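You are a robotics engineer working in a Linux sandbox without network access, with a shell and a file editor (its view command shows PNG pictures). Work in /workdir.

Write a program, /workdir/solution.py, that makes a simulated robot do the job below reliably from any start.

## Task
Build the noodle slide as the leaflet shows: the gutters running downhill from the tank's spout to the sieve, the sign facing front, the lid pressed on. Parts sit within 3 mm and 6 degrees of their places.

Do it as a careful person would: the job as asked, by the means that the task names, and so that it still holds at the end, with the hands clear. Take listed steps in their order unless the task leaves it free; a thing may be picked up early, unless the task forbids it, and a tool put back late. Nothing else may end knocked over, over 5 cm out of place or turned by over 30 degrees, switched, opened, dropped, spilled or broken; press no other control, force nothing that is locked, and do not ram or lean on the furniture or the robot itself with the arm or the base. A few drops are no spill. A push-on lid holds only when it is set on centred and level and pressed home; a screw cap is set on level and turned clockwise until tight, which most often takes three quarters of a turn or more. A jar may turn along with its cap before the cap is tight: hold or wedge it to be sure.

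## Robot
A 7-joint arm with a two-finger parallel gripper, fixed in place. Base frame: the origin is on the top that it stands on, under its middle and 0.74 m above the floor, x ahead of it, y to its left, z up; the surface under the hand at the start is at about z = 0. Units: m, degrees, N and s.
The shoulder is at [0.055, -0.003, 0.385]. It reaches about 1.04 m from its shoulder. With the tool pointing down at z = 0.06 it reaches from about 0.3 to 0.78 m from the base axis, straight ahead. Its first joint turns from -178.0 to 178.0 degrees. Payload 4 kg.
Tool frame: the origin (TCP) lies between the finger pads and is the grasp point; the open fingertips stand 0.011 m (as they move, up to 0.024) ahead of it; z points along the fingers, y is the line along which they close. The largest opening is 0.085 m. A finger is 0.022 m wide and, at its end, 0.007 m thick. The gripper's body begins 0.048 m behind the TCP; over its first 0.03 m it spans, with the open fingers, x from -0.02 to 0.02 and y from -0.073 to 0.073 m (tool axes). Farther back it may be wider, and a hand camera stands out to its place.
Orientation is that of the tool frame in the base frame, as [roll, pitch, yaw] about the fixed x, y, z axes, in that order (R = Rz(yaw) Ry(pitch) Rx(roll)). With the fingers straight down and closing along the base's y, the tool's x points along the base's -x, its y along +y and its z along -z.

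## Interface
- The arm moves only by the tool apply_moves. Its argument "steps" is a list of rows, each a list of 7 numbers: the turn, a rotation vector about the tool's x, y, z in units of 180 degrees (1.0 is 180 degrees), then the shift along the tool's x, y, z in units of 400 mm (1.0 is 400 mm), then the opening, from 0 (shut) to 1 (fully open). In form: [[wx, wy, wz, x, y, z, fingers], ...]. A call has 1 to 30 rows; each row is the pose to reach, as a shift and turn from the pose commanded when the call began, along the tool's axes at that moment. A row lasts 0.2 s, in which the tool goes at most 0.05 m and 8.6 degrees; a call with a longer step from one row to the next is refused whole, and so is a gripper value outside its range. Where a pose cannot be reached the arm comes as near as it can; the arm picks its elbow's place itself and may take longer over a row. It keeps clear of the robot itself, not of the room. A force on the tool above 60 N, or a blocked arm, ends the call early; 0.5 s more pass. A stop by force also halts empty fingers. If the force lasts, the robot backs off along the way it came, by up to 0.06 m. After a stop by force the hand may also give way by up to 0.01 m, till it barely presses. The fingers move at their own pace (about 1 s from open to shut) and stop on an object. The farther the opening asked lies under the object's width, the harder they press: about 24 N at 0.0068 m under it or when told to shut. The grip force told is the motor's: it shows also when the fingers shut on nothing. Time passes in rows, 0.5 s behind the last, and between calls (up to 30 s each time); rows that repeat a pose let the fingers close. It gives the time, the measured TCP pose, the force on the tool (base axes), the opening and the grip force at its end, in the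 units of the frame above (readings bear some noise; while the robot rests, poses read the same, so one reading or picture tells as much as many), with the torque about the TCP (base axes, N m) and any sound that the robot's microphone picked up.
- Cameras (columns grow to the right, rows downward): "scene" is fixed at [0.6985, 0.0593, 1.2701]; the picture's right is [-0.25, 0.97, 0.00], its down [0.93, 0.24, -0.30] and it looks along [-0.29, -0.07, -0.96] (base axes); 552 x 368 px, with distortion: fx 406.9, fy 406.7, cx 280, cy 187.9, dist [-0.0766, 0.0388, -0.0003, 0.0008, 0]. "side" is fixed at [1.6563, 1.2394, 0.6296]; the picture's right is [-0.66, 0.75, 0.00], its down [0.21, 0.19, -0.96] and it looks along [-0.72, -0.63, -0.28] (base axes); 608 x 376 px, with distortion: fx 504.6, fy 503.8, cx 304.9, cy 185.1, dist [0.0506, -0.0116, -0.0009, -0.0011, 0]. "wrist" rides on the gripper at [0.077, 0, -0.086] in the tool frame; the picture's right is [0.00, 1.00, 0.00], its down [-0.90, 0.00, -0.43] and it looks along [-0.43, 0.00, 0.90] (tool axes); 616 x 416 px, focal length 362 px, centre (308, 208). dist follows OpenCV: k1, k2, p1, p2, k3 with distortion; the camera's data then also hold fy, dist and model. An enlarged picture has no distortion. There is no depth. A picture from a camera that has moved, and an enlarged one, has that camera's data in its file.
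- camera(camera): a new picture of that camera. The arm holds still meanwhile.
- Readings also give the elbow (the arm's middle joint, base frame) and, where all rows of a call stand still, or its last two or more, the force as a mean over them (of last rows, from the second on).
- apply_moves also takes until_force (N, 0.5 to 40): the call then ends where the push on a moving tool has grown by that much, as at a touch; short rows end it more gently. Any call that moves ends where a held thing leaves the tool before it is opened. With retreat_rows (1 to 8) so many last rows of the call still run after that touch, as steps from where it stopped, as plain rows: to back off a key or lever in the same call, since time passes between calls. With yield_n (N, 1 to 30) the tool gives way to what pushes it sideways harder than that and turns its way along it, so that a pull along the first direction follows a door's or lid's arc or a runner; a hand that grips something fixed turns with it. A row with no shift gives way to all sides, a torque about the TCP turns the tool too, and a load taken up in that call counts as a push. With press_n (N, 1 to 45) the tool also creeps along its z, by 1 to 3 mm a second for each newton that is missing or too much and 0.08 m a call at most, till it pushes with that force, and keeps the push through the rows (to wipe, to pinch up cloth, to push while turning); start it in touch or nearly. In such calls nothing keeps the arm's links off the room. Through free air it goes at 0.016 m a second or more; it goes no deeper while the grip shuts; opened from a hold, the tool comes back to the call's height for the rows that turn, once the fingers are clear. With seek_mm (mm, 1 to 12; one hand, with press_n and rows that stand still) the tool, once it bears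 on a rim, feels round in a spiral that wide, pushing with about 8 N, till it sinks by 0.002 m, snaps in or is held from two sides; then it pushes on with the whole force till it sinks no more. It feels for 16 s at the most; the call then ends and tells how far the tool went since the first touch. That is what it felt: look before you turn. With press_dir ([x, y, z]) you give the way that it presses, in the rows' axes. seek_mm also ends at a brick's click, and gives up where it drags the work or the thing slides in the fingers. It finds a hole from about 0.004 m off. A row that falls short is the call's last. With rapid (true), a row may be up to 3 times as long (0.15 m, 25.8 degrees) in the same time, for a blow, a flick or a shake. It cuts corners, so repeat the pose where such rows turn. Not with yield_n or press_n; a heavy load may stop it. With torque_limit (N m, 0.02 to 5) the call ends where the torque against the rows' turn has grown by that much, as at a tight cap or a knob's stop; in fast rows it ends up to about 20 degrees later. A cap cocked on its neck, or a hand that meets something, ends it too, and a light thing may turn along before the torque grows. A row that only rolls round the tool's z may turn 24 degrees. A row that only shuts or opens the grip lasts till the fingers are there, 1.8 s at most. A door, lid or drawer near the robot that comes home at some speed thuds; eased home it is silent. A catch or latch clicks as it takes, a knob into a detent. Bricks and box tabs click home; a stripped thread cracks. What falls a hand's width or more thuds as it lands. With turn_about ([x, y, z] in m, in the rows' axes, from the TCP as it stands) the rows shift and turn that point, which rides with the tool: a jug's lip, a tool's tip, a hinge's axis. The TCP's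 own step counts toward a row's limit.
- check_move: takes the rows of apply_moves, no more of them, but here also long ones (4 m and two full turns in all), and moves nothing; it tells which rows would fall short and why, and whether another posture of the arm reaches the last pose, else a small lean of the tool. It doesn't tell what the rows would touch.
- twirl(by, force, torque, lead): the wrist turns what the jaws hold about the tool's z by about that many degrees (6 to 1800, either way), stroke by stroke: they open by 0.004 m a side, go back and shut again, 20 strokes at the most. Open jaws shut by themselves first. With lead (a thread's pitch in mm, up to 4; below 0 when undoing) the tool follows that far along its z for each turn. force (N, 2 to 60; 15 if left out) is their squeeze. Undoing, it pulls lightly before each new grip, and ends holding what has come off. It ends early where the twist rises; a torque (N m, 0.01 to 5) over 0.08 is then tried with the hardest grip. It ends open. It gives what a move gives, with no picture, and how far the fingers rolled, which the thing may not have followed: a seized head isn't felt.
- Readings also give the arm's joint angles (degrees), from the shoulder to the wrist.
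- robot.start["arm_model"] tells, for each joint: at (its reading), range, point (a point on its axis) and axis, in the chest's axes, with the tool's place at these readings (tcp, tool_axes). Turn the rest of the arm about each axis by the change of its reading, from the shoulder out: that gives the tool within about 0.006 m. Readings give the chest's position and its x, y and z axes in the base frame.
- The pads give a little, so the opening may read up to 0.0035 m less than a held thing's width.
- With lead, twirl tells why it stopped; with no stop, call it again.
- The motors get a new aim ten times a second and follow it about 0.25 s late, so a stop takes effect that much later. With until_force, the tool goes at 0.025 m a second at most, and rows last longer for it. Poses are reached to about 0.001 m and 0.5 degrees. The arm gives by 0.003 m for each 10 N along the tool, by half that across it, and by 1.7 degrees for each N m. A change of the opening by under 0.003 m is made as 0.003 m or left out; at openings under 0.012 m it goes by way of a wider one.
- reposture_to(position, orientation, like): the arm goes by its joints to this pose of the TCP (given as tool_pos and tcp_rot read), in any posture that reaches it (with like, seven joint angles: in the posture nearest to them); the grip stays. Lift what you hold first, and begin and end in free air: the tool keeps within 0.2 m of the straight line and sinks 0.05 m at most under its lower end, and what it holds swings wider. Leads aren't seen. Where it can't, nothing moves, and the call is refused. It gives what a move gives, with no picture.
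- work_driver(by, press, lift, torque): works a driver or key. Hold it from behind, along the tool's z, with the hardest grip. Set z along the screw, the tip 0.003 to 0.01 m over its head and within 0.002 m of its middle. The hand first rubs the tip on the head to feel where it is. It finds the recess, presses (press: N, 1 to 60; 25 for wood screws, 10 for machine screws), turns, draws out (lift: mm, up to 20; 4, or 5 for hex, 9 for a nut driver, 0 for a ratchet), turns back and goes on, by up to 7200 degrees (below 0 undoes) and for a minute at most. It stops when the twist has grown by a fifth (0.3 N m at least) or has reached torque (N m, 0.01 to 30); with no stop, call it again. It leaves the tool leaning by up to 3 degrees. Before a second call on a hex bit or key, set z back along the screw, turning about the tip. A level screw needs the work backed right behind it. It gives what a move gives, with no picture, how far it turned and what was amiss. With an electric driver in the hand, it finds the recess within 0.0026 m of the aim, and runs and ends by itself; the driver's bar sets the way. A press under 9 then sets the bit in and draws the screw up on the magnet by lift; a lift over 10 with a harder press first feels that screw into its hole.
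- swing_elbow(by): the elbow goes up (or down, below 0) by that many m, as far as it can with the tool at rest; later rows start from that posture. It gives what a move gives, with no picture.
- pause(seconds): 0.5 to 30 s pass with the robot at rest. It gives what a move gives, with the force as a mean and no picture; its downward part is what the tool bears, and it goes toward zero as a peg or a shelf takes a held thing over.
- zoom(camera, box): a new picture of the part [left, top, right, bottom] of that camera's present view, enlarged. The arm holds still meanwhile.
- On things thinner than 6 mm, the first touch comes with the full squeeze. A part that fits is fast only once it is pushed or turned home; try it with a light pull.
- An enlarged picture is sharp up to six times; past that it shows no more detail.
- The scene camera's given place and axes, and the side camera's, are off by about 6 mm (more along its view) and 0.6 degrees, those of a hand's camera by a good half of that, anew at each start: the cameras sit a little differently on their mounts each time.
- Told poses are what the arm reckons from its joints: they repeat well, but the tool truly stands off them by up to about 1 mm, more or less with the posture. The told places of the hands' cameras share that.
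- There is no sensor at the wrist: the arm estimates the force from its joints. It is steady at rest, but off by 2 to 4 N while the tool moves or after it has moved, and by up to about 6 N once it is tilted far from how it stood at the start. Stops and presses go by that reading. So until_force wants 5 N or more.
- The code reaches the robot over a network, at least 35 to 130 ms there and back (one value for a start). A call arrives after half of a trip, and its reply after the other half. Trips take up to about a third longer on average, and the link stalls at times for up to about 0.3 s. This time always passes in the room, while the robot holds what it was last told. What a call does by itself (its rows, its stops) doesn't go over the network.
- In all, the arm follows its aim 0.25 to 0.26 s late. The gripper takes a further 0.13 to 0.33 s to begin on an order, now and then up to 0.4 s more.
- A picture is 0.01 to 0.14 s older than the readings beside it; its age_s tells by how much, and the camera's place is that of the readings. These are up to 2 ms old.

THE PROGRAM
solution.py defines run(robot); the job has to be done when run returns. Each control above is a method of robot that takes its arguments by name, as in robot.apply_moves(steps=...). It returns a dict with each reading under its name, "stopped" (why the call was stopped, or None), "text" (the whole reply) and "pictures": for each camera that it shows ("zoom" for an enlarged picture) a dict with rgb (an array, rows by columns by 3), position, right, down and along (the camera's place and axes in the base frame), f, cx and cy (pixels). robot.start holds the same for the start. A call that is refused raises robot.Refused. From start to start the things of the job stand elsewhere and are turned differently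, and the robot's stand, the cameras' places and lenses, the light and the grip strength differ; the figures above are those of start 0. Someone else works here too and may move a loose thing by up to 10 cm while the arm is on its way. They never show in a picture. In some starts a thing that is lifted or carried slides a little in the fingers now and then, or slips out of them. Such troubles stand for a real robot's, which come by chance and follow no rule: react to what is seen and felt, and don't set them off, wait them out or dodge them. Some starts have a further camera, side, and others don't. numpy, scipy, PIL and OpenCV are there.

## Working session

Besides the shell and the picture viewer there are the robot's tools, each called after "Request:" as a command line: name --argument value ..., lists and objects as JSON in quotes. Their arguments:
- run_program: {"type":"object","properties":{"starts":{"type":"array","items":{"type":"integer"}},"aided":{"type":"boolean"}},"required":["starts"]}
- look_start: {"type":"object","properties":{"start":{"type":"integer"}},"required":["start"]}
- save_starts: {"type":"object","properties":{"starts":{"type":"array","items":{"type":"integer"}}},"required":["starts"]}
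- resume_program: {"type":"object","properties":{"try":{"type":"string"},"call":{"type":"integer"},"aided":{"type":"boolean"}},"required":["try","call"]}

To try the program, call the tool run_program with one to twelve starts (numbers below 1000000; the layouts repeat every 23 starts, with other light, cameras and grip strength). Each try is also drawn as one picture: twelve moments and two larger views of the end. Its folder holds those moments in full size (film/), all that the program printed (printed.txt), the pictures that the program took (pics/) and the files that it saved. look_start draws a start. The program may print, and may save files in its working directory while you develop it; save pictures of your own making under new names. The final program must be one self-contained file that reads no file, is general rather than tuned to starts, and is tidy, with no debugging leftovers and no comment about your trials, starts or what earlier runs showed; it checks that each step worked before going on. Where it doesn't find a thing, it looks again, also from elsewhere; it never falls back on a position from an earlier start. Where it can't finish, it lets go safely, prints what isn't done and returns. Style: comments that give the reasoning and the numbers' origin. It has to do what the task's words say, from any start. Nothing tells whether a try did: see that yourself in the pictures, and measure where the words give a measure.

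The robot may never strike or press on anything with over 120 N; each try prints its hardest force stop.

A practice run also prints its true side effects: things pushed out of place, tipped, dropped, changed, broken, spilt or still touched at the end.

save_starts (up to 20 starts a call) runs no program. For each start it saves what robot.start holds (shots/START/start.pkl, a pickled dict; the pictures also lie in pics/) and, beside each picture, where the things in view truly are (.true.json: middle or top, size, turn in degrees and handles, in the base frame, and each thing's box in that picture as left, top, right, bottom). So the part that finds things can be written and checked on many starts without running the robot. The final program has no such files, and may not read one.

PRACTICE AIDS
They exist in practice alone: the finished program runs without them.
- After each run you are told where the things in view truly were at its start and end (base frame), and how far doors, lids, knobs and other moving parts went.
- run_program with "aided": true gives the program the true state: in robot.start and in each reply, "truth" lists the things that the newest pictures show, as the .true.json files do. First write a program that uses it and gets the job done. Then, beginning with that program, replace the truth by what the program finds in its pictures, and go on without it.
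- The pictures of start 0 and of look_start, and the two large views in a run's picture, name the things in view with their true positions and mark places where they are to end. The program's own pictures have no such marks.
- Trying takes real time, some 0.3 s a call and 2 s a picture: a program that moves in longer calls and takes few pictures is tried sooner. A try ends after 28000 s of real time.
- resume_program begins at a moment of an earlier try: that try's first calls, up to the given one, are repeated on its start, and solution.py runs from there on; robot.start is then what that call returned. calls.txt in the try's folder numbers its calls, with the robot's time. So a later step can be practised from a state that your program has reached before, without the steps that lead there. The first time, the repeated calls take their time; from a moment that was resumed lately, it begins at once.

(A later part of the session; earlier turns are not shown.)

Request:
run_program --starts '[23,24,25,30,31,32,33,34]' --aided true

```text
start 23: the program ran to its end; ended at 1021 s after 546 calls; force stops 0; side effects: none; picture: runs/022_start23/film.png
truly, at the start (base frame, m): slide board middle [0.314, -0.067, 0.016], turned 85.0 degrees; one ring bamboo pole middle [0.202, 0.496, 0.038], turned 119.0 degrees; two ring bamboo pole middle [-0.024, 0.459, 0.058], turned 28.0 degrees; three ring bamboo pole middle [0.2, 0.33, 0.085], turned 90.0 degrees; four ring bamboo pole middle [0.14, 0.39, 0.105], turned 90.0 degrees; five ring bamboo pole middle [0.14, 0.27, 0.125], turned 90.0 degrees; six ring bamboo pole middle [0.14, 0.33, 0.145], turned 90.0 degrees; bamboo gutter middle [0.546, -0.498, 0.024], turned -102.0 degrees; bamboo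 gutter middle [0.425, -0.448, 0.024], turned 86.0 degrees; bamboo gutter middle [0.345, -0.427, 0.024], turned 90.0 degrees; bamboo gutter middle [0.261, -0.408, 0.024], turned 76.0 degrees; bamboo gutter middle [0.157, -0.41, 0.024], turned 91.0 degrees; wooden tub middle [0.318, 0.253, 0.018], turned 75.0 degrees; noodle sieve middle [0.309, 0.44, 0.018], turned -7.0 degrees; dipping cup middle [0.509, 0.145, 0.024], turned 45.0 degrees; dipping cup middle [0.519, 0.273, 0.024], turned 122.0 degrees
truly, at the end (base frame, m): slide board middle [0.314, -0.067, 0.016], turned 85.0 degrees; one ring bamboo pole middle [0.386, -0.113, 0.049], turned 86.0 degrees; two ring bamboo pole middle [0.397, 0.031, 0.069], turned -95.0 degrees; three ring bamboo pole middle [0.31, 0.098, 0.089], turned 85.0 degrees; four ring bamboo pole middle [0.242, 0.009, 0.109], turned -5.0 degrees; five ring bamboo pole middle [0.23, -0.136, 0.129], turned -4.0 degrees; six ring bamboo pole middle [0.221, -0.248, 0.149], turned -4.0 degrees; bamboo gutter middle [0.309, 0.098, 0.175], turned -5.0 degrees; bamboo gutter middle [0.23, -0.137, 0.255], turned 85.0 degrees; bamboo gutter middle [0.398, 0.032, 0.135], turned -95.0 degrees; bamboo gutter middle [0.242, 0.008, 0.215], turned 86.0 degrees; bamboo gutter middle [0.386, -0.113, 0.095], turned -94.0 degrees; wooden tub middle [0.365, -0.22, 0.044], turned -3.0 degrees; noodle sieve middle [0.365, -0.22, 0.058], turned -103.0 degrees; dipping cup middle [0.318, 0.017, 0.05], turned 32.0 degrees; dipping cup middle [0.311, -0.072, 0.05], turned 74.0 degrees
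calls 546 cpu 99

start 24: the program ran to its end; ended at 978 s after 538 calls; force stops 0; side effects: none; picture: runs/022_start24/film.png
truly, at the start (base frame, m): slide board middle [0.361, -0.032, 0.016], turned 91.0 degrees; one ring bamboo pole middle [0.408, 0.558, 0.038], turned 135.0 degrees; two ring bamboo pole middle [0.027, 0.411, 0.058], turned -106.0 degrees; three ring bamboo pole middle [0.2, 0.33, 0.085], turned 90.0 degrees; four ring bamboo pole middle [0.14, 0.39, 0.105], turned 90.0 degrees; five ring bamboo pole middle [0.14, 0.27, 0.125], turned 90.0 degrees; six ring bamboo pole middle [0.14, 0.33, 0.145], turned 90.0 degrees; bamboo gutter middle [0.496, -0.365, 0.024], turned -109.0 degrees; bamboo gutter middle [0.407, -0.397, 0.024], turned 89.0 degrees; bamboo gutter middle [0.32, -0.393, 0.024], turned 80.0 degrees; bamboo gutter middle [0.24, -0.433, 0.024], turned 90.0 degrees; bamboo gutter middle [0.148, -0.414, 0.024], turned -110.0 degrees; wooden tub middle [0.265, 0.56, 0.018], turned 85.0 degrees; noodle sieve middle [0.325, 0.408, 0.018], turned 62.0 degrees; dipping cup middle [0.151, 0.156, 0.024], turned -163.0 degrees; dipping cup middle [0.514, 0.309, 0.024], turned -145.0 degrees
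truly, at the end (base frame, m): slide board middle [0.361, -0.032, 0.016], turned 91.0 degrees; one ring bamboo pole middle [0.438, -0.07, 0.049], turned 1.0 degrees; two ring bamboo pole middle [0.435, 0.075, 0.069], turned -179.0 degrees; three ring bamboo pole middle [0.34, 0.133, 0.089], turned 91.0 degrees; four ring bamboo pole middle [0.283, 0.037, 0.109], turned 1.0 degrees; five ring bamboo pole middle [0.285, -0.109, 0.129], turned 2.0 degrees; six ring bamboo pole middle [0.288, -0.221, 0.149], turned 1.0 degrees; bamboo gutter middle [0.339, 0.133, 0.175], turned 1.0 degrees; bamboo gutter middle [0.286, -0.11, 0.255], turned 91.0 degrees; bamboo gutter middle [0.435, 0.076, 0.135], turned -88.0 degrees; bamboo gutter middle [0.282, 0.036, 0.215], turned 91.0 degrees; bamboo gutter middle [0.438, -0.069, 0.095], turned -89.0 degrees; wooden tub middle [0.427, -0.178, 0.044], turned -15.0 degrees; noodle sieve middle [0.429, -0.178, 0.058], turned -12.0 degrees; dipping cup middle [0.357, 0.053, 0.05], turned -152.0 degrees; dipping cup middle [0.358, -0.036, 0.05], turned 171.0 degrees
T 329 grasp it isn't where it was
calls 538 cpu 91

start 25: the program ran to its end; ended at 1161 s after 605 calls; force stops 0; side effects: none; picture: runs/022_start25/film.png
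truly, at the start (base frame, m): slide board middle [0.303, -0.044, 0.016], turned 81.0 degrees; one ring bamboo pole middle [-0.004, 0.436, 0.038], turned -50.0 degrees; two ring bamboo pole middle [0.499, 0.354, 0.058], turned 176.0 degrees; three ring bamboo pole middle [0.2, 0.33, 0.085], turned 90.0 degrees; four ring bamboo pole middle [0.14, 0.39, 0.105], turned 90.0 degrees; five ring bamboo pole middle [0.14, 0.27, 0.125], turned 90.0 degrees; six ring bamboo pole middle [0.14, 0.33, 0.145], turned 90.0 degrees; bamboo gutter middle [0.534, -0.391, 0.024], turned 87.0 degrees; bamboo gutter middle [0.416, -0.404, 0.024], turned 84.0 degrees; bamboo gutter middle [0.34, -0.43, 0.024], turned 90.0 degrees; bamboo gutter middle [0.261, -0.382, 0.024], turned 89.0 degrees; bamboo gutter middle [0.151, -0.394, 0.024], turned 90.0 degrees; wooden tub middle [0.303, 0.299, 0.018], turned 100.0 degrees; noodle sieve middle [0.332, 0.463, 0.018], turned 101.0 degrees; dipping cup middle [0.52, -0.058, 0.024], turned -86.0 degrees; dipping cup middle [0.486, 0.243, 0.024], turned 147.0 degrees
truly, at the end (base frame, m): slide board middle [0.303, -0.044, 0.016], turned 81.0 degrees; one ring bamboo pole middle [0.371, -0.095, 0.049], turned -99.0 degrees; two ring bamboo pole middle [0.393, 0.048, 0.069], turned 171.0 degrees; three ring bamboo pole middle [0.311, 0.122, 0.089], turned 81.0 degrees; four ring bamboo pole middle [0.237, 0.037, 0.109], turned -8.0 degrees; five ring bamboo pole middle [0.215, -0.106, 0.129], turned -8.0 degrees; six ring bamboo pole middle [0.197, -0.217, 0.149], turned -8.0 degrees; bamboo gutter middle [0.31, 0.123, 0.175], turned -9.0 degrees; bamboo gutter middle [0.237, 0.036, 0.215], turned 81.0 degrees; bamboo gutter middle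 [0.215, -0.107, 0.255], turned 81.0 degrees; bamboo gutter middle [0.371, -0.094, 0.095], turned -99.0 degrees; bamboo gutter middle [0.394, 0.049, 0.135], turned -99.0 degrees; wooden tub middle [0.343, -0.2, 0.044], turned 16.0 degrees; noodle sieve middle [0.343, -0.2, 0.058], turned -37.0 degrees; dipping cup middle [0.299, -0.048, 0.05], turned -90.0 degrees; dipping cup middle [0.313, 0.04, 0.05], turned 128.0 degrees
T 113 grasp it isn't where it was
calls 605 cpu 113

start 30: the program ran to its end; ended at 1103 s after 587 calls; force stops 0; side effects: none; picture: runs/022_start30/film.png
truly, at the start (base frame, m): slide board middle [0.324, -0.044, 0.016], turned -79.0 degrees; one ring bamboo pole middle [0.077, 0.375, 0.038], turned 7.0 degrees; two ring bamboo pole middle [0.226, 0.566, 0.058], turned 141.0 degrees; three ring bamboo pole middle [0.2, 0.33, 0.085], turned 90.0 degrees; four ring bamboo pole middle [0.14, 0.39, 0.105], turned 90.0 degrees; five ring bamboo pole middle [0.14, 0.27, 0.125], turned 90.0 degrees; six ring bamboo pole middle [0.14, 0.33, 0.145], turned 90.0 degrees; bamboo gutter middle [0.534, -0.4, 0.024], turned -99.0 degrees; bamboo gutter middle [0.416, -0.488, 0.024], turned -69.0 degrees; bamboo gutter middle [0.312, -0.403, 0.024], turned 95.0 degrees; bamboo gutter middle [0.24, -0.405, 0.024], turned 93.0 degrees; bamboo gutter middle [0.154, -0.406, 0.024], turned 88.0 degrees; wooden tub middle [0.326, 0.29, 0.018], turned 63.0 degrees; noodle sieve middle [0.314, 0.453, 0.018], turned -2.0 degrees; dipping cup middle [0.52, 0.314, 0.024], turned -174.0 degrees; dipping cup middle [0.537, 0.107, 0.024], turned -178.0 degrees
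truly, at the end (base frame, m): slide board middle [0.324, -0.044, 0.016], turned -79.0 degrees; one ring bamboo pole middle [0.243, -0.018, 0.049], turned -169.0 degrees; two ring bamboo pole middle [0.27, -0.161, 0.069], turned 10.0 degrees; three ring bamboo pole middle [0.372, -0.203, 0.089], turned 10.0 degrees; four ring bamboo pole middle [0.413, -0.098, 0.109], turned 10.0 degrees; five ring bamboo pole middle [0.386, 0.044, 0.129], turned 10.0 degrees; six ring bamboo pole middle [0.366, 0.154, 0.149], turned 10.0 degrees; bamboo gutter middle [0.386, 0.045, 0.255], turned -79.0 degrees; bamboo gutter middle [0.413, -0.097, 0.215], turned -79.0 degrees; bamboo gutter middle [0.373, -0.203, 0.175], turned -169.0 degrees; bamboo gutter middle [0.27, -0.162, 0.135], turned 101.0 degrees; bamboo gutter middle [0.243, -0.02, 0.095], turned 101.0 degrees; wooden tub middle [0.234, 0.09, 0.044], turned 46.0 degrees; noodle sieve middle [0.233, 0.09, 0.058], turned -32.0 degrees; dipping cup middle [0.342, -0.127, 0.05], turned 129.0 degrees; dipping cup middle [0.326, -0.038, 0.05], turned 163.0 degrees
T 245 grasp it isn't where it was
T 476 grasp it isn't where it was
calls 587 cpu 139

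start 31: the program ran to its end; ended at 1083 s after 591 calls; force stops 0; side effects: none; picture: runs/022_start31/film.png
truly, at the start (base frame, m): slide board middle [0.287, -0.051, 0.016], turned 88.0 degrees; one ring bamboo pole middle [0.128, 0.544, 0.038], turned -50.0 degrees; two ring bamboo pole middle [0.291, 0.559, 0.058], turned -69.0 degrees; three ring bamboo pole middle [0.2, 0.33, 0.085], turned 90.0 degrees; four ring bamboo pole middle [0.14, 0.39, 0.105], turned 90.0 degrees; five ring bamboo pole middle [0.14, 0.27, 0.125], turned 90.0 degrees; six ring bamboo pole middle [0.14, 0.33, 0.145], turned 90.0 degrees; bamboo gutter middle [0.504, -0.4, 0.024], turned 120.0 degrees; bamboo gutter middle [0.4, -0.385, 0.024], turned -87.0 degrees; bamboo gutter middle [0.318, -0.402, 0.024], turned 91.0 degrees; bamboo gutter middle [0.234, -0.383, 0.024], turned 88.0 degrees; bamboo gutter middle [0.167, -0.451, 0.024], turned 88.0 degrees; wooden tub middle [0.433, 0.27, 0.018], turned 107.0 degrees; noodle sieve middle [0.317, 0.444, 0.018], turned 90.0 degrees; dipping cup middle [0.494, 0.13, 0.024], turned -9.0 degrees; dipping cup middle [0.505, 0.031, 0.024], turned -168.0 degrees
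truly, at the end (base frame, m): slide board middle [0.287, -0.051, 0.016], turned 88.0 degrees; one ring bamboo pole middle [0.361, -0.094, 0.049], turned 177.0 degrees; two ring bamboo pole middle [0.367, 0.051, 0.069], turned -93.0 degrees; three ring bamboo pole middle [0.277, 0.115, 0.089], turned 87.0 degrees; four ring bamboo pole middle [0.213, 0.023, 0.109], turned -2.0 degrees; five ring bamboo pole middle [0.206, -0.123, 0.129], turned -3.0 degrees; six ring bamboo pole middle [0.202, -0.234, 0.149], turned -2.0 degrees; bamboo gutter middle [0.367, 0.052, 0.135], turned -93.0 degrees; bamboo gutter middle [0.361, -0.093, 0.095], turned -93.0 degrees; bamboo gutter middle [0.276, 0.115, 0.175], turned -2.0 degrees; bamboo gutter middle [0.213, 0.022, 0.215], turned 87.0 degrees; bamboo gutter middle [0.206, -0.123, 0.255], turned 88.0 degrees; wooden tub middle [0.344, -0.201, 0.044], turned -27.0 degrees; noodle sieve middle [0.344, -0.201, 0.058], turned 44.0 degrees; dipping cup middle [0.288, 0.034, 0.05], turned -3.0 degrees; dipping cup middle [0.284, -0.056, 0.05], turned 169.0 degrees
T 424 travel stopped in row 9: the held thing left th
calls 591 cpu 117

start 32: the program ran to its end; ended at 1273 s after 669 calls; force stops 0; side effects: none; picture: runs/022_start32/film.png
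truly, at the start (base frame, m): slide board middle [0.355, -0.06, 0.016], turned 95.0 degrees; one ring bamboo pole middle [0.27, 0.587, 0.038], turned -97.0 degrees; two ring bamboo pole middle [0.504, 0.317, 0.058], turned -69.0 degrees; three ring bamboo pole middle [0.2, 0.33, 0.085], turned 90.0 degrees; four ring bamboo pole middle [0.14, 0.39, 0.105], turned 90.0 degrees; five ring bamboo pole middle [0.14, 0.27, 0.125], turned 90.0 degrees; six ring bamboo pole middle [0.14, 0.33, 0.145], turned 90.0 degrees; bamboo gutter middle [0.48, -0.493, 0.024], turned -93.0 degrees; bamboo gutter middle [0.388, -0.406, 0.024], turned 90.0 degrees; bamboo gutter middle [0.32, -0.401, 0.024], turned 90.0 degrees; bamboo gutter middle [0.24, -0.405, 0.024], turned 93.0 degrees; bamboo gutter middle [0.137, -0.502, 0.024], turned -76.0 degrees; wooden tub middle [0.289, 0.275, 0.018], turned 85.0 degrees; noodle sieve middle [0.359, 0.43, 0.018], turned -102.0 degrees; dipping cup middle [0.441, 0.31, 0.024], turned -179.0 degrees; dipping cup middle [0.487, 0.224, 0.024], turned 167.0 degrees
truly, at the end (base frame, m): slide board middle [0.355, -0.06, 0.016], turned 95.0 degrees; one ring bamboo pole middle [0.434, -0.093, 0.049], turned -174.0 degrees; two ring bamboo pole middle [0.42, 0.052, 0.069], turned -84.0 degrees; three ring bamboo pole middle [0.322, 0.103, 0.089], turned 95.0 degrees; four ring bamboo pole middle [0.271, 0.003, 0.109], turned 6.0 degrees; five ring bamboo pole middle [0.284, -0.142, 0.129], turned 6.0 degrees; six ring bamboo pole middle [0.295, -0.253, 0.149], turned 6.0 degrees; bamboo gutter middle [0.32, 0.103, 0.175], turned 5.0 degrees; bamboo gutter middle [0.285, -0.143, 0.255], turned 95.0 degrees; bamboo gutter middle [0.271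, 0.002, 0.215], turned 95.0 degrees; bamboo gutter middle [0.42, 0.053, 0.135], turned -83.0 degrees; bamboo gutter middle [0.434, -0.092, 0.095], turned -85.0 degrees; wooden tub middle [0.432, -0.2, 0.044], turned 76.0 degrees; noodle sieve middle [0.432, -0.201, 0.058], turned 168.0 degrees; dipping cup middle [0.344, 0.024, 0.05], turned 35.0 degrees; dipping cup middle [0.352, -0.065, 0.05], turned 127.0 degrees
T 142 travel it has slipped out of the fingers
T 532 grasp it isn't where it was
calls 669 cpu 152

start 33: the program ran to its end; ended at 1080 s after 591 calls; force stops 0; side effects: none; picture: runs/022_start33/film.png
truly, at the start (base frame, m): slide board middle [0.329, -0.056, 0.016], turned 91.0 degrees; one ring bamboo pole middle [0.026, 0.482, 0.038], turned 105.0 degrees; two ring bamboo pole middle [0.065, 0.326, 0.058], turned -29.0 degrees; three ring bamboo pole middle [0.2, 0.33, 0.085], turned 90.0 degrees; four ring bamboo pole middle [0.14, 0.39, 0.105], turned 90.0 degrees; five ring bamboo pole middle [0.14, 0.27, 0.125], turned 90.0 degrees; six ring bamboo pole middle [0.14, 0.33, 0.145], turned 90.0 degrees; bamboo gutter middle [0.534, -0.488, 0.024], turned -92.0 degrees; bamboo gutter middle [0.52, -0.275, 0.024], turned 87.0 degrees; bamboo gutter middle [0.319, -0.384, 0.024], turned 91.0 degrees; bamboo gutter middle [0.235, -0.42, 0.024], turned 93.0 degrees; bamboo gutter middle [0.16, -0.401, 0.024], turned 88.0 degrees; wooden tub middle [0.31, 0.272, 0.018], turned 110.0 degrees; noodle sieve middle [0.328, 0.456, 0.018], turned 51.0 degrees; dipping cup middle [0.529, 0.104, 0.024], turned -132.0 degrees; dipping cup middle [0.539, 0.258, 0.024], turned 45.0 degrees
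truly, at the end (base frame, m): slide board middle [0.329, -0.056, 0.016], turned 91.0 degrees; one ring bamboo pole middle [0.406, -0.095, 0.049], turned -89.0 degrees; two ring bamboo pole middle [0.403, 0.05, 0.069], turned -179.0 degrees; three ring bamboo pole middle [0.308, 0.108, 0.089], turned 91.0 degrees; four ring bamboo pole middle [0.251, 0.012, 0.109], turned 2.0 degrees; five ring bamboo pole middle [0.253, -0.133, 0.129], turned -89.0 degrees; six ring bamboo pole middle [0.255, -0.245, 0.149], turned 1.0 degrees; bamboo gutter middle [0.406, -0.094, 0.095], turned -89.0 degrees; bamboo gutter middle [0.308, 0.109, 0.175], turned 1.0 degrees; bamboo gutter middle [0.403, 0.051, 0.135], turned -89.0 degrees; bamboo gutter middle [0.251, 0.011, 0.215], turned 92.0 degrees; bamboo gutter middle [0.253, -0.134, 0.255], turned 91.0 degrees; wooden tub middle [0.395, -0.203, 0.044], turned -10.0 degrees; noodle sieve middle [0.396, -0.203, 0.058], turned -53.0 degrees; dipping cup middle [0.325, 0.028, 0.05], turned -140.0 degrees; dipping cup middle [0.327, -0.062, 0.05], turned 2.0 degrees
T 249 grasp it isn't where it was
T 484 grasp it isn't where it was
calls 591 cpu 106

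start 34: the program ran to its end; ended at 1025 s after 545 calls; force stops 0; side effects: none; picture: runs/022_start34/film.png
truly, at the start (base frame, m): slide board middle [0.295, -0.037, 0.016], turned 94.0 degrees; one ring bamboo pole middle [0.068, 0.496, 0.038], turned 133.0 degrees; two ring bamboo pole middle [0.469, 0.292, 0.058], turned -17.0 degrees; three ring bamboo pole middle [0.2, 0.33, 0.085], turned 90.0 degrees; four ring bamboo pole middle [0.14, 0.39, 0.105], turned 90.0 degrees; five ring bamboo pole middle [0.14, 0.27, 0.125], turned 90.0 degrees; six ring bamboo pole middle [0.14, 0.33, 0.145], turned 90.0 degrees; bamboo gutter middle [0.526, -0.412, 0.024], turned -91.0 degrees; bamboo gutter middle [0.411, -0.435, 0.024], turned 77.0 degrees; bamboo gutter middle [0.323, -0.396, 0.024], turned 95.0 degrees; bamboo gutter middle [0.254, -0.403, 0.024], turned 90.0 degrees; bamboo gutter middle [0.186, -0.403, 0.024], turned 93.0 degrees; wooden tub middle [0.295, 0.269, 0.018], turned 91.0 degrees; noodle sieve middle [0.325, 0.431, 0.018], turned -147.0 degrees; dipping cup middle [0.512, 0.18, 0.024], turned 39.0 degrees; dipping cup middle [0.534, -0.013, 0.024], turned 90.0 degrees
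truly, at the end (base frame, m): slide board middle [0.295, -0.037, 0.016], turned 94.0 degrees; one ring bamboo pole middle [0.373, -0.072, 0.049], turned 4.0 degrees; two ring bamboo pole middle [0.363, 0.072, 0.069], turned -86.0 degrees; three ring bamboo pole middle [0.266, 0.126, 0.089], turned 94.0 degrees; four ring bamboo pole middle [0.213, 0.027, 0.109], turned 4.0 degrees; five ring bamboo pole middle [0.223, -0.118, 0.129], turned 4.0 degrees; six ring bamboo pole middle [0.231, -0.229, 0.149], turned 4.0 degrees; bamboo gutter middle [0.373, -0.071, 0.095], turned -86.0 degrees; bamboo gutter middle [0.363, 0.074, 0.135], turned -86.0 degrees; bamboo gutter middle [0.265, 0.126, 0.175], turned 4.0 degrees; bamboo gutter middle [0.213, 0.026, 0.215], turned 94.0 degrees; bamboo gutter middle [0.223, -0.119, 0.255], turned 94.0 degrees; wooden tub middle [0.368, -0.18, 0.044], turned 5.0 degrees; noodle sieve middle [0.368, -0.181, 0.058], turned 171.0 degrees; dipping cup middle [0.293, -0.042, 0.05], turned 9.0 degrees; dipping cup middle [0.286, 0.047, 0.05], turned 103.0 degrees
calls 545 cpu 110
```

```bash
cd /workdir && python dev/odd.py 022 | cut -c1-170 | head -150
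```

```text
== 022_start23
 9 #256 PUT  5p q=0.53 [0.9 0.0 -0.2 | -0.0 -0.3 -1.3] T [0.9 0.6 2.9] yaw -0.1 tilt 0
 17 #439 PUT NOTE detour rack [139.4 455.4 6.7 | 0.0 0.1 90.1]
== 022_start24
 13 #329 PICK  gutter q=0.06 [-0.5 -0.8 0.0 | -0.0 0.0 -0.0] T [-3.3 63.9 -0.7] yaw 3.7 tilt 3
 13 #329 PICK !! TROUBLE in grasp it isn't where it was
 13 #356 PICK NOTE search gutter 1 merit 1.18 agree 0.82 [498.5 -432.4 0.2 | 0.0 -0.0 -112.6] T [ 0.9 -0.5 0. ] yaw 0.4 tilt 0
 13 #367 PICK NOTE stock done 12 missing [] cpu 67
== 022_start25
 4 #113 PICK  sieve q=0.10 [-0.5 -0.4 0.0 | -0.0 0.0 7.2] T [-25.8 48.2 0.3] yaw 0.0 tilt 0
 4 #113 PICK !! TROUBLE in grasp it isn't where it was
 4 #140 PICK NOTE search sieve 1 merit 1.02 agree 0.71 [357.3 413.7 0.0 | 0.0 0.0 -4.5] T [ 0.3 -0.3 0. ] yaw 0.0 tilt 0
 4 #148 PICK NOTE stock done 3 missing [] cpu 45
 18 #472 PUT NOTE detour table [485.0 -472.3 13.4 | 0.0 130.0 124.5]
 18 #487 PUT NOTE wander 3
 18 #499 PUT  board [0.3 -0.4 -0.0 | 0.1 -0.2 -0.1] agree 0.27 5
 18 #505 PUT NOTE detour rack [140.0 269.8 7.2 | -0.0 0.0 90.0]
== 022_start30
 9 #242 PICK  5p q=0.55 [0.1 -2.0 0.2 | 0.1 -0.1 -5.0] T [-2.1 -2.3 -7.1] yaw 1.2 tilt 0
 9 #245 PICK  5p q=0.50 [-0.0 -0.2 0.1 | 0.0 -0.0 1.9] T [-2.2 -2.5 -7. ] yaw 3.1 tilt 0
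 9 #245 PICK !! TROUBLE in grasp it isn't where it was
 9 #268 PICK NOTE search 5p 1 merit 0.79 agree 0.56 [139.8 269.7 7.4 | -0.0 0.1 0.4] T [ 0.1 -0.3 -0.1] yaw 0.4 tilt 0
 9 #279 PICK NOTE stock done 8 missing [] cpu 93
 18 #476 PICK !! TROUBLE in grasp it isn't where it was
 18 #502 PICK NOTE search sign 3 merit 0.87 agree 0.65 [139.1 455.3 7.2 | 0.0 0.0 91.1] 
 18 #512 PICK NOTE stock done 16 missing [] cpu 127
 20 #559 PUT  feel True left [0.8 0.5 15.1 | 0.4 -0.2 -0.1]
== 022_start31
 0 #4  NOTE unwind
 2 #67 PICK  cup q=0.34 [-1.0 0.2 -0.1 | 0.4 0.2 0.1] T [ 0.8 -0.1 28.4] yaw 0.0 tilt 0
 2 #67 PICK  cup q=0.87 [0.1 -0.1 -27.9 | -0.4 -0.1 -2.0] T [ 0.9 -0. 0.5] yaw 0.0 tilt 0
 2 #68 PICK  feel True left [0.2 -0.0 68.6 | -0.0 -0.1 0.0]
 2 #70 PICK NOTE set down
 16 #424 PUT  stopped in row 9: the held thing left th heard: thud
 16 #424 PUT !! TROUBLE in travel stopped in row 9: the held thing left the tool; the commanded pose is now the measured one
 16 #446 PUT NOTE search tank 1 merit 1.12 agree 0.83 [334.5 -551.8 -0.0 | -0.0 -0.0 122.9] 
 16 #455 PUT NOTE stock done 15 missing [] cpu 95
 18 #476 PUT NOTE detour rack [140.5 455.1 6.7 | 0.0 0.1 90.0]
== 022_start32
 5 #142 PUT !! TROUBLE in travel it has slipped out of the fingers
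 5 #166 PUT NOTE search 1p 1 merit 0.19 agree 0.25 [349.0 384.0 0.0 | -0.0 -0.0 27.7] T [-5. -9. 22.5] yaw 3.7 tilt 90
 5 #166 PUT NOTE search 1p 4 merit 1.00 agree 0.73 [338.3 426.8 13.6 | 88.1 15.0 22.5] T [-0.5 -0.5 -0.4] yaw 0.0 tilt 90
 5 #176 PUT  1p q=0.78 [-0.0 0.1 1.9 | -0.7 5.5 0.1] T [-0.4 -0.4 0.4] yaw 0.1 tilt 90
 5 #176 PUT NOTE stock done 4 missing [] cpu 58
 6 #188 PICK  1p q=0.82 [-0.1 -0.1 -0.6 | -0.4 -0.1 0.1] T [-0.4 -0. 1. ] yaw 11.1 tilt 90
 6 #203 PUT  board [-2.6 -0.9 -0.5 | 0.2 0.1 -0.0] agree 0.55 360
 10 #292 PUT  5p q=0.51 [1.0 0.9 -0.4 | 0.2 -0.3 -1.0] T [0.7 0.6 3. ] yaw 0.2 tilt 0
 14 #396 PUT  gutter q=0.07 [-0.0 1.1 -0.1 | -0.2 0.1 -1.0] T [-14.1 -1.4 22. ] yaw 0.2 tilt 44
 14 #396 PUT  gutter q=0.40 [-2.7 -3.6 16.9 | 1.4 0.1 3.3] T [-16.7 -5.6 38.9] yaw 3.5 tilt 44
 14 #396 PUT  gutter q=0.40 [0.0 0.1 0.2 | -0.0 -0.0 -0.1] T [-16.7 -5.5 39.1] yaw 3.4 tilt 44
 14 #400 PUT  gutter q=0.18 [-0.2 -0.9 -0.4 | 0.1 0.4 0.7] T [-3.3 -4.4 23.2] yaw 3.0 tilt 6
 14 #400 PUT  gutter q=0.85 [5.7 4.0 -22.7 | 0.3 -5.1 -2.9] T [ 0.2 -0.4 0.3] yaw 0.1 tilt 6
 14 #404 PUT  gutter q=0.76 [3.5 0.7 -0.8 | 0.6 -4.8 -0.5] T [-0.1 -1. 0.1] yaw 0.0 tilt 8
 14 #409 PUT  feel True left [0.2 0.5 29.7 | -0.2 0.1 0.0]
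 14 #415 PUT  feel True left [-0.1 -0.1 27.4 | -0.0 0.0 0.1]
 14 #422 PUT  feel True left [0.2 -0.0 27.4 | -0.2 -0.1 -0.0]
 14 #428 PUT  feel True left [0.4 -0.2 27.5 | 0.0 0.2 0.1]
 14 #436 PUT  feel True left [0.4 -0.3 27.6 | 0.1 0.0 -0.0]
 15 #461 PUT  gutter q=0.82 [4.3 0.5 1.8 | 0.8 -6.7 0.7] T [-0.3 -0.3 1.1] yaw 0.3 tilt 8
 18 #519 PUT NOTE detour rack [139.7 455.1 7.3 | 0.1 0.0 90.0]
 18 #532 PICK !! TROUBLE in grasp it isn't where it was
 18 #534 PICK NOTE wander 2
 18 #558 PICK NOTE search sign 3 merit 0.98 agree 0.70 [45.0 373.7 13.4 | 22.7 -118.0 -113.0] 
 18 #569 PICK NOTE stock done 16 missing [] cpu 128
 19 #569 PICK NOTE detour rack [139.7 455.1 7.3 | 0.1 0.0 90.0]
 19 #586 PUT  sign q=0.62 [1.9 0.2 -3.2 | 0.7 -2.7 -1.0] 
== 022_start33
 9 #246 PICK  5p q=0.63 [0.2 -0.6 0.3 | 0.2 -0.3 81.9] T [-1.3 -1.1 -7. ] yaw -0.3 tilt 0
 9 #249 PICK  5p q=0.46 [-0.2 0.5 0.1 | 0.1 0.0 5.0] T [-1.4 -0.9 -6.9] yaw 4.7 tilt 0
 9 #249 PICK !! TROUBLE in grasp it isn't where it was
 9 #272 PICK NOTE search 5p 1 merit 0.92 agree 0.68 [139.8 269.9 6.6 | -0.1 0.1 1.0] T [ 0. -0. -0.9] yaw 1.0 tilt 0
 9 #283 PICK NOTE stock done 8 missing [] cpu 61
 17 #469 PUT  board [0.6 -1.9 -0.2 | -0.1 -0.1 -0.1] agree 0.88 99
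 18 #484 PICK !! TROUBLE in grasp it isn't where it was
 18 #507 PICK NOTE search sign 3 merit 0.93 agree 0.72 [139.8 456.4 6.4 | -0.0 0.0 90.2] 
 18 #516 PICK NOTE stock done 16 missing [] cpu 94
== 022_start34
 17 #419 PUT NOTE detour table [447.3 505.0 13.4 | 71.1 -71.1 -68.1]
 17 #445 PUT NOTE detour rack [139.8 269.8 7.5 | -0.1 0.1 90.1]
```

View /workdir/runs/022_start32/film.png

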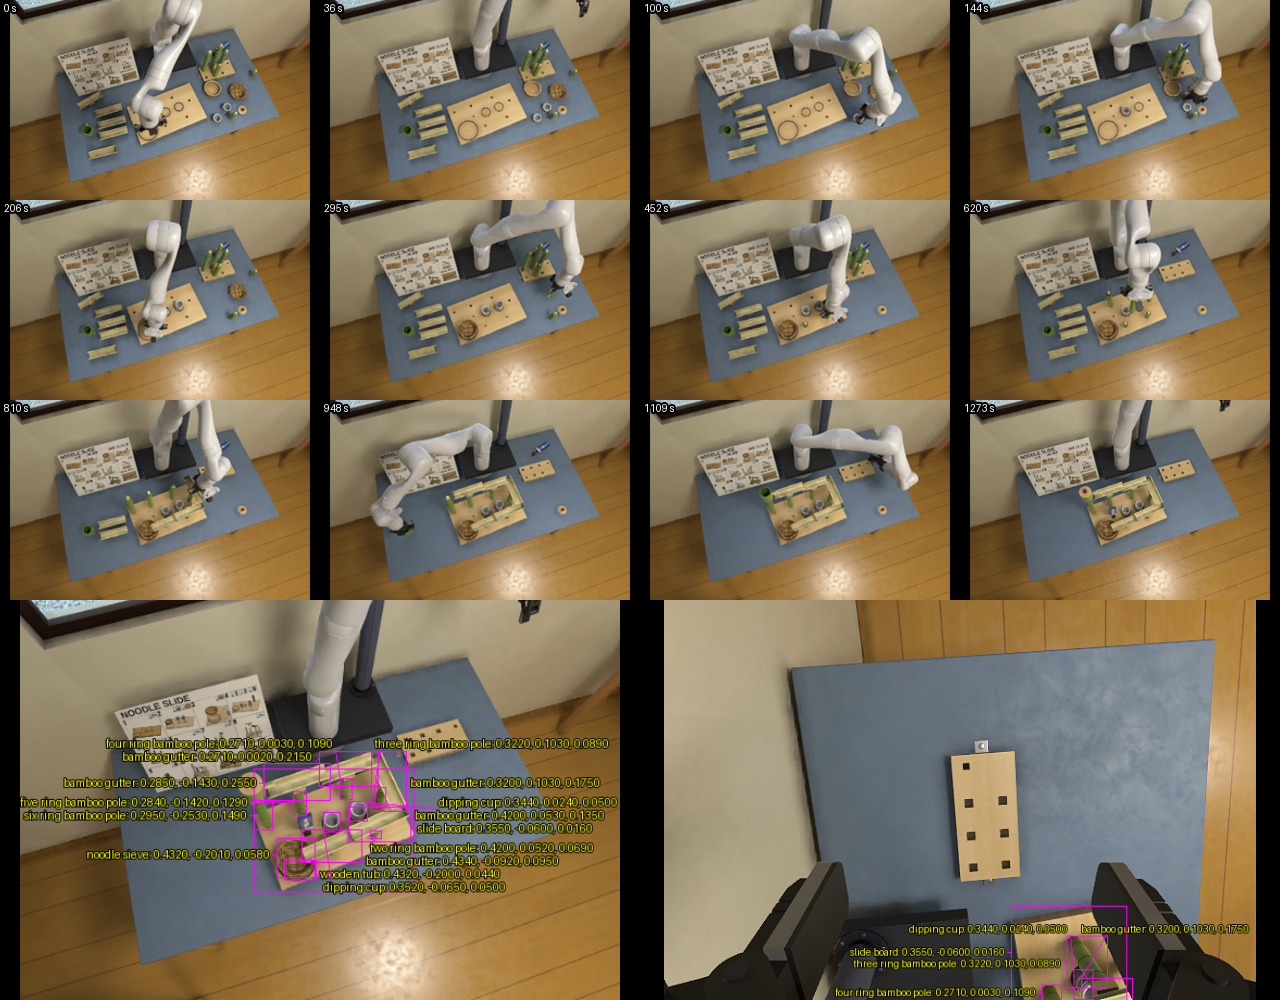

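```bash
cd /workdir && awk '/#383 /,/#445 /' runs/022_start32/log.txt | grep -v "^  #.* n=" | cut -c1-190
```

```text
  #383 camera 
   refine gutter q=0.88 [0.1 0.2 0.3 | 0.0 0.0 0.0]  TRUE-err [0.2 0.  0.3] yaw -0.2 tilt 0
   at [-0.1 -0.0 -0.9 | 0.1 -0.1 -0.2]
   feel False left [-0.0 0.1 0.4 | 0.1 -0.1 -0.2]
  #386 camera 
   refine gutter q=0.86 [0.0 0.3 0.6 | -0.1 0.0 0.0]  TRUE-err [0.3 0.3 0.9] yaw -0.1 tilt 0
   feel False left [0.0 0.4 0.1 | 0.0 -0.0 0.2]
  #389 camera 
   refine gutter q=0.88 [-0.2 -0.0 0.4 | -0.0 0.1 0.1]  TRUE-err [0.1 0.7 1.3] yaw -0.0 tilt 0
 PUT gutter on 3-ring pole 1
   at [0.1 -0.0 -0.6 | 0.1 0.1 -0.2]
  #396 camera 
   refine gutter q=0.07 [-0.0 1.1 -0.1 | -0.2 0.1 -1.0]  TRUE-err [-14.1  -1.4  22. ] yaw 0.2 tilt 44
   refine gutter q=0.40 [-2.7 -3.6 16.9 | 1.4 0.1 3.3]  TRUE-err [-16.7  -5.6  38.9] yaw 3.5 tilt 44
   refine gutter q=0.40 [0.0 0.1 0.2 | -0.0 -0.0 -0.1]  TRUE-err [-16.7  -5.5  39.1] yaw 3.4 tilt 44
   board [-0.2 -0.0 -0.0 | -0.0 0.0 0.0] agree 0.81 77
   at [0.3 -0.3 -0.4 | 0.2 -0.1 -0.2]
  #400 camera 
   refine gutter q=0.18 [-0.2 -0.9 -0.4 | 0.1 0.4 0.7]  TRUE-err [-3.3 -4.4 23.2] yaw 3.0 tilt 6
   refine gutter q=0.85 [5.7 4.0 -22.7 | 0.3 -5.1 -2.9]  TRUE-err [ 0.2 -0.4  0.3] yaw 0.1 tilt 6
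   board [-0.4 0.4 -0.1 | -0.0 0.0 -0.1] agree 0.77 109
  #404 camera 
   refine gutter q=0.76 [3.5 0.7 -0.8 | 0.6 -4.8 -0.5]  TRUE-err [-0.1 -1.   0.1] yaw 0.0 tilt 8
   refine gutter q=0.81 [0.4 0.2 -0.4 | 0.4 -0.8 0.1]  TRUE-err [-0.  -1.  -0.3] yaw 0.1 tilt 8
   board [-0.3 -0.2 -0.1 | -0.1 0.0 0.1] agree 0.78 81
   at [-0.5 0.2 0.1 | 0.2 0.1 0.1]
  #406 camera 
   refine gutter q=0.81 [0.1 0.2 -0.3 | 0.5 -0.4 0.1]  TRUE-err [-0.6 -1.  -0.4] yaw 0.7 tilt 5
   board [-0.0 0.0 -0.0 | -0.0 0.1 0.1] agree 0.80 71
   feel True left [0.2 0.5 29.7 | -0.2 0.1 0.0]
   at [-0.4 0.4 0.3 | -0.1 0.1 0.0]
  #411 camera 
   refine gutter q=0.81 [-0.6 0.1 0.2 | 0.3 0.8 0.2]  TRUE-err [-0.3 -0.9 -0.8] yaw 0.8 tilt 5
   board [0.0 0.1 -0.1 | -0.0 0.0 0.1] agree 0.82 69
   at [-0.2 0.4 0.4 | 0.4 0.0 0.2]
  #413 camera 
   refine gutter q=0.81 [-0.2 0.2 0.1 | 0.2 0.3 -0.1]  TRUE-err [ 0.2 -1.5 -0.5] yaw 0.6 tilt 5
   board [-0.1 0.3 0.0 | -0.0 0.0 0.1] agree 0.78 72
   at [-0.5 -0.2 -0.4 | -0.0 -0.1 0.1]
   feel True left [-0.1 -0.1 27.4 | -0.0 0.0 0.1]
  #417 camera 
   refine gutter q=0.82 [0.0 0.2 0.1 | 0.3 0.0 -0.0]  TRUE-err [-0.5 -1.1  0.1] yaw 0.6 tilt 4
   board [-0.1 0.3 0.2 | 0.1 0.0 -0.1] agree 0.76 102
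   at [-0.2 0.3 0.0 | 0.2 -0.0 -0.2]
  #419 camera 
   refine gutter q=0.83 [-0.2 0.1 0.1 | 0.2 0.3 -0.1]  TRUE-err [-0.2 -0.7 -0.4] yaw 0.1 tilt 4
   board [0.3 0.4 -0.0 | 0.0 0.0 0.0] agree 0.80 101
   feel True left [0.2 -0.0 27.4 | -0.2 -0.1 -0.0]
   at [0.1 -0.0 0.4 | -0.2 -0.1 0.1]
  #424 camera 
   refine gutter q=0.84 [-0.1 0.1 0.1 | 0.2 0.1 -0.0]  TRUE-err [-0.  -1.1 -0.4] yaw 0.6 tilt 3
   board [0.2 0.3 0.0 | -0.0 0.1 0.1] agree 0.80 108
   at [0.6 0.2 -0.4 | -0.0 0.1 -0.1]
  #426 camera 
   refine gutter q=0.83 [0.0 0.1 0.1 | 0.2 0.1 -0.0]  TRUE-err [ 0.3 -0.6 -0.1] yaw 0.4 tilt 3
   board [0.2 0.3 -0.1 | 0.0 0.0 -0.0] agree 0.80 88
   at [0.3 0.4 -0.0 | 0.0 0.2 0.1]
   feel True left [0.4 -0.2 27.5 | 0.0 0.2 0.1]
  #432 camera 
   refine gutter q=0.83 [-0.3 0.1 0.2 | 0.2 0.5 0.1]  TRUE-err [-0.2 -0.8  0.4] yaw 0.6 tilt 3
   board [-0.1 0.2 0.1 | -0.0 0.0 0.1] agree 0.82 88
   at [-0.3 0.2 -0.3 | 0.1 -0.0 -0.1]
  #434 camera 
   refine gutter q=0.81 [-0.0 0.1 0.1 | 0.1 0.1 -0.0]  TRUE-err [ 0.3 -0.5  0. ] yaw 0.4 tilt 3
   board [0.2 0.6 -0.1 | 0.0 0.1 0.0] agree 0.82 100
   at [-0.8 -0.1 -0.3 | 0.2 0.0 -0.1]
   feel True left [0.4 -0.3 27.6 | 0.1 0.0 -0.0]
   at [0.2 -0.4 -0.5 | 0.1 0.0 -0.0]
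  #438 camera 
   refine gutter q=0.82 [-0.2 -0.0 0.0 | 0.0 0.3 0.0]  TRUE-err [-0.1 -0.8 -0.4] yaw 0.4 tilt 3
   board [-0.3 0.5 -0.1 | 0.0 0.1 0.1] agree 0.79 101
   at [-0.1 0.6 0.1 | 0.1 -0.2 -0.1]
  #440 camera 
   refine gutter q=0.83 [0.0 0.1 0.1 | 0.1 0.0 -0.0]  TRUE-err [ 0.1 -0.5  0.3] yaw 0.4 tilt 3
   board [0.1 0.2 -0.3 | 0.0 0.1 0.1] agree 0.79 111
   at [0.0 0.1 0.6 | -0.3 -0.1 -0.1]
   feel True left [0.4 -0.4 13.2 | -0.4 -0.1 -0.1]
  #445 camera 
```

```bash
cd /workdir && for s in 30:476 33:484 32:532; do awk -v n=${s#*:} '$1=="#"n-8,$1=="#"n+1' runs/022_start${s%:*}/log.txt | grep -v "^  #.* n=" | cut -c1-170; echo; done; export OMP_NUM_THREADS=1; python dev/rep.py a 022_start32 396 400 404 412 433 439
```

```text
   at [0.1 0.2 -0.2 | 0.1 -0.1 -0.0]
  #470 camera 
   board [-0.0 0.3 0.2 | 0.1 0.0 -0.3] agree 0.82 68
   refine tank q=0.85 [-1.3 1.0 -0.9 | 0.1 -0.1 0.4] 
STEP sign in its hole cpu 120
 PICK sign [138.7 455.2 0.2 | 0.0 -0.1 90.2] opening 58 polar [ 83.05   0.46   0.18  -4.01  -0.56 -82.88]
  #474 swing_elbow 
   at [-0.6 -0.5 0.4 | 0.1 0.0 -0.1]
  #476 camera 
   refine sign q=0.43 [-0.2 0.1 0.0 | -0.0 -0.1 -1.0] 
!! TROUBLE in grasp it isn't where it was
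  #477 pause 

  #476 camera 
   board [0.3 -1.7 -0.3 | 0.0 -0.2 -0.1] agree 0.90 100
   refine tank q=0.84 [1.3 0.7 0.0 | -0.1 -0.1 1.7] 
STEP sign in its hole cpu 90
 PICK sign [139.4 456.8 0.0 | -0.0 -0.1 89.6] opening 58 polar [ 72.33   0.48   0.18  11.38   3.49 -72.74]
  #481 swing_elbow 
   at [0.6 0.2 -0.1 | 0.1 -0.1 0.1]
  #484 camera 
   refine sign q=0.46 [-1.8 -0.2 0.3 | -0.0 -0.3 0.2] 
!! TROUBLE in grasp it isn't where it was
  #485 pause 

  #524 swing_elbow 
  #526 swing_elbow 
   at [-0.2 -0.4 0.6 | 0.3 0.1 0.0]
  #529 camera 
   refine sign q=0.56 [-0.7 -0.4 0.0 | -0.1 -0.0 -0.1] 
   at [0.4 -0.3 0.1 | -0.0 -0.1 0.1]
   feel False left [0.7 -0.5 1.0 | -0.0 -0.1 0.2]
  #532 camera 
   refine sign q=0.54 [0.6 0.2 0.4 | -0.1 -0.0 0.2] 
!! TROUBLE in grasp it isn't where it was
  #533 pause 
```

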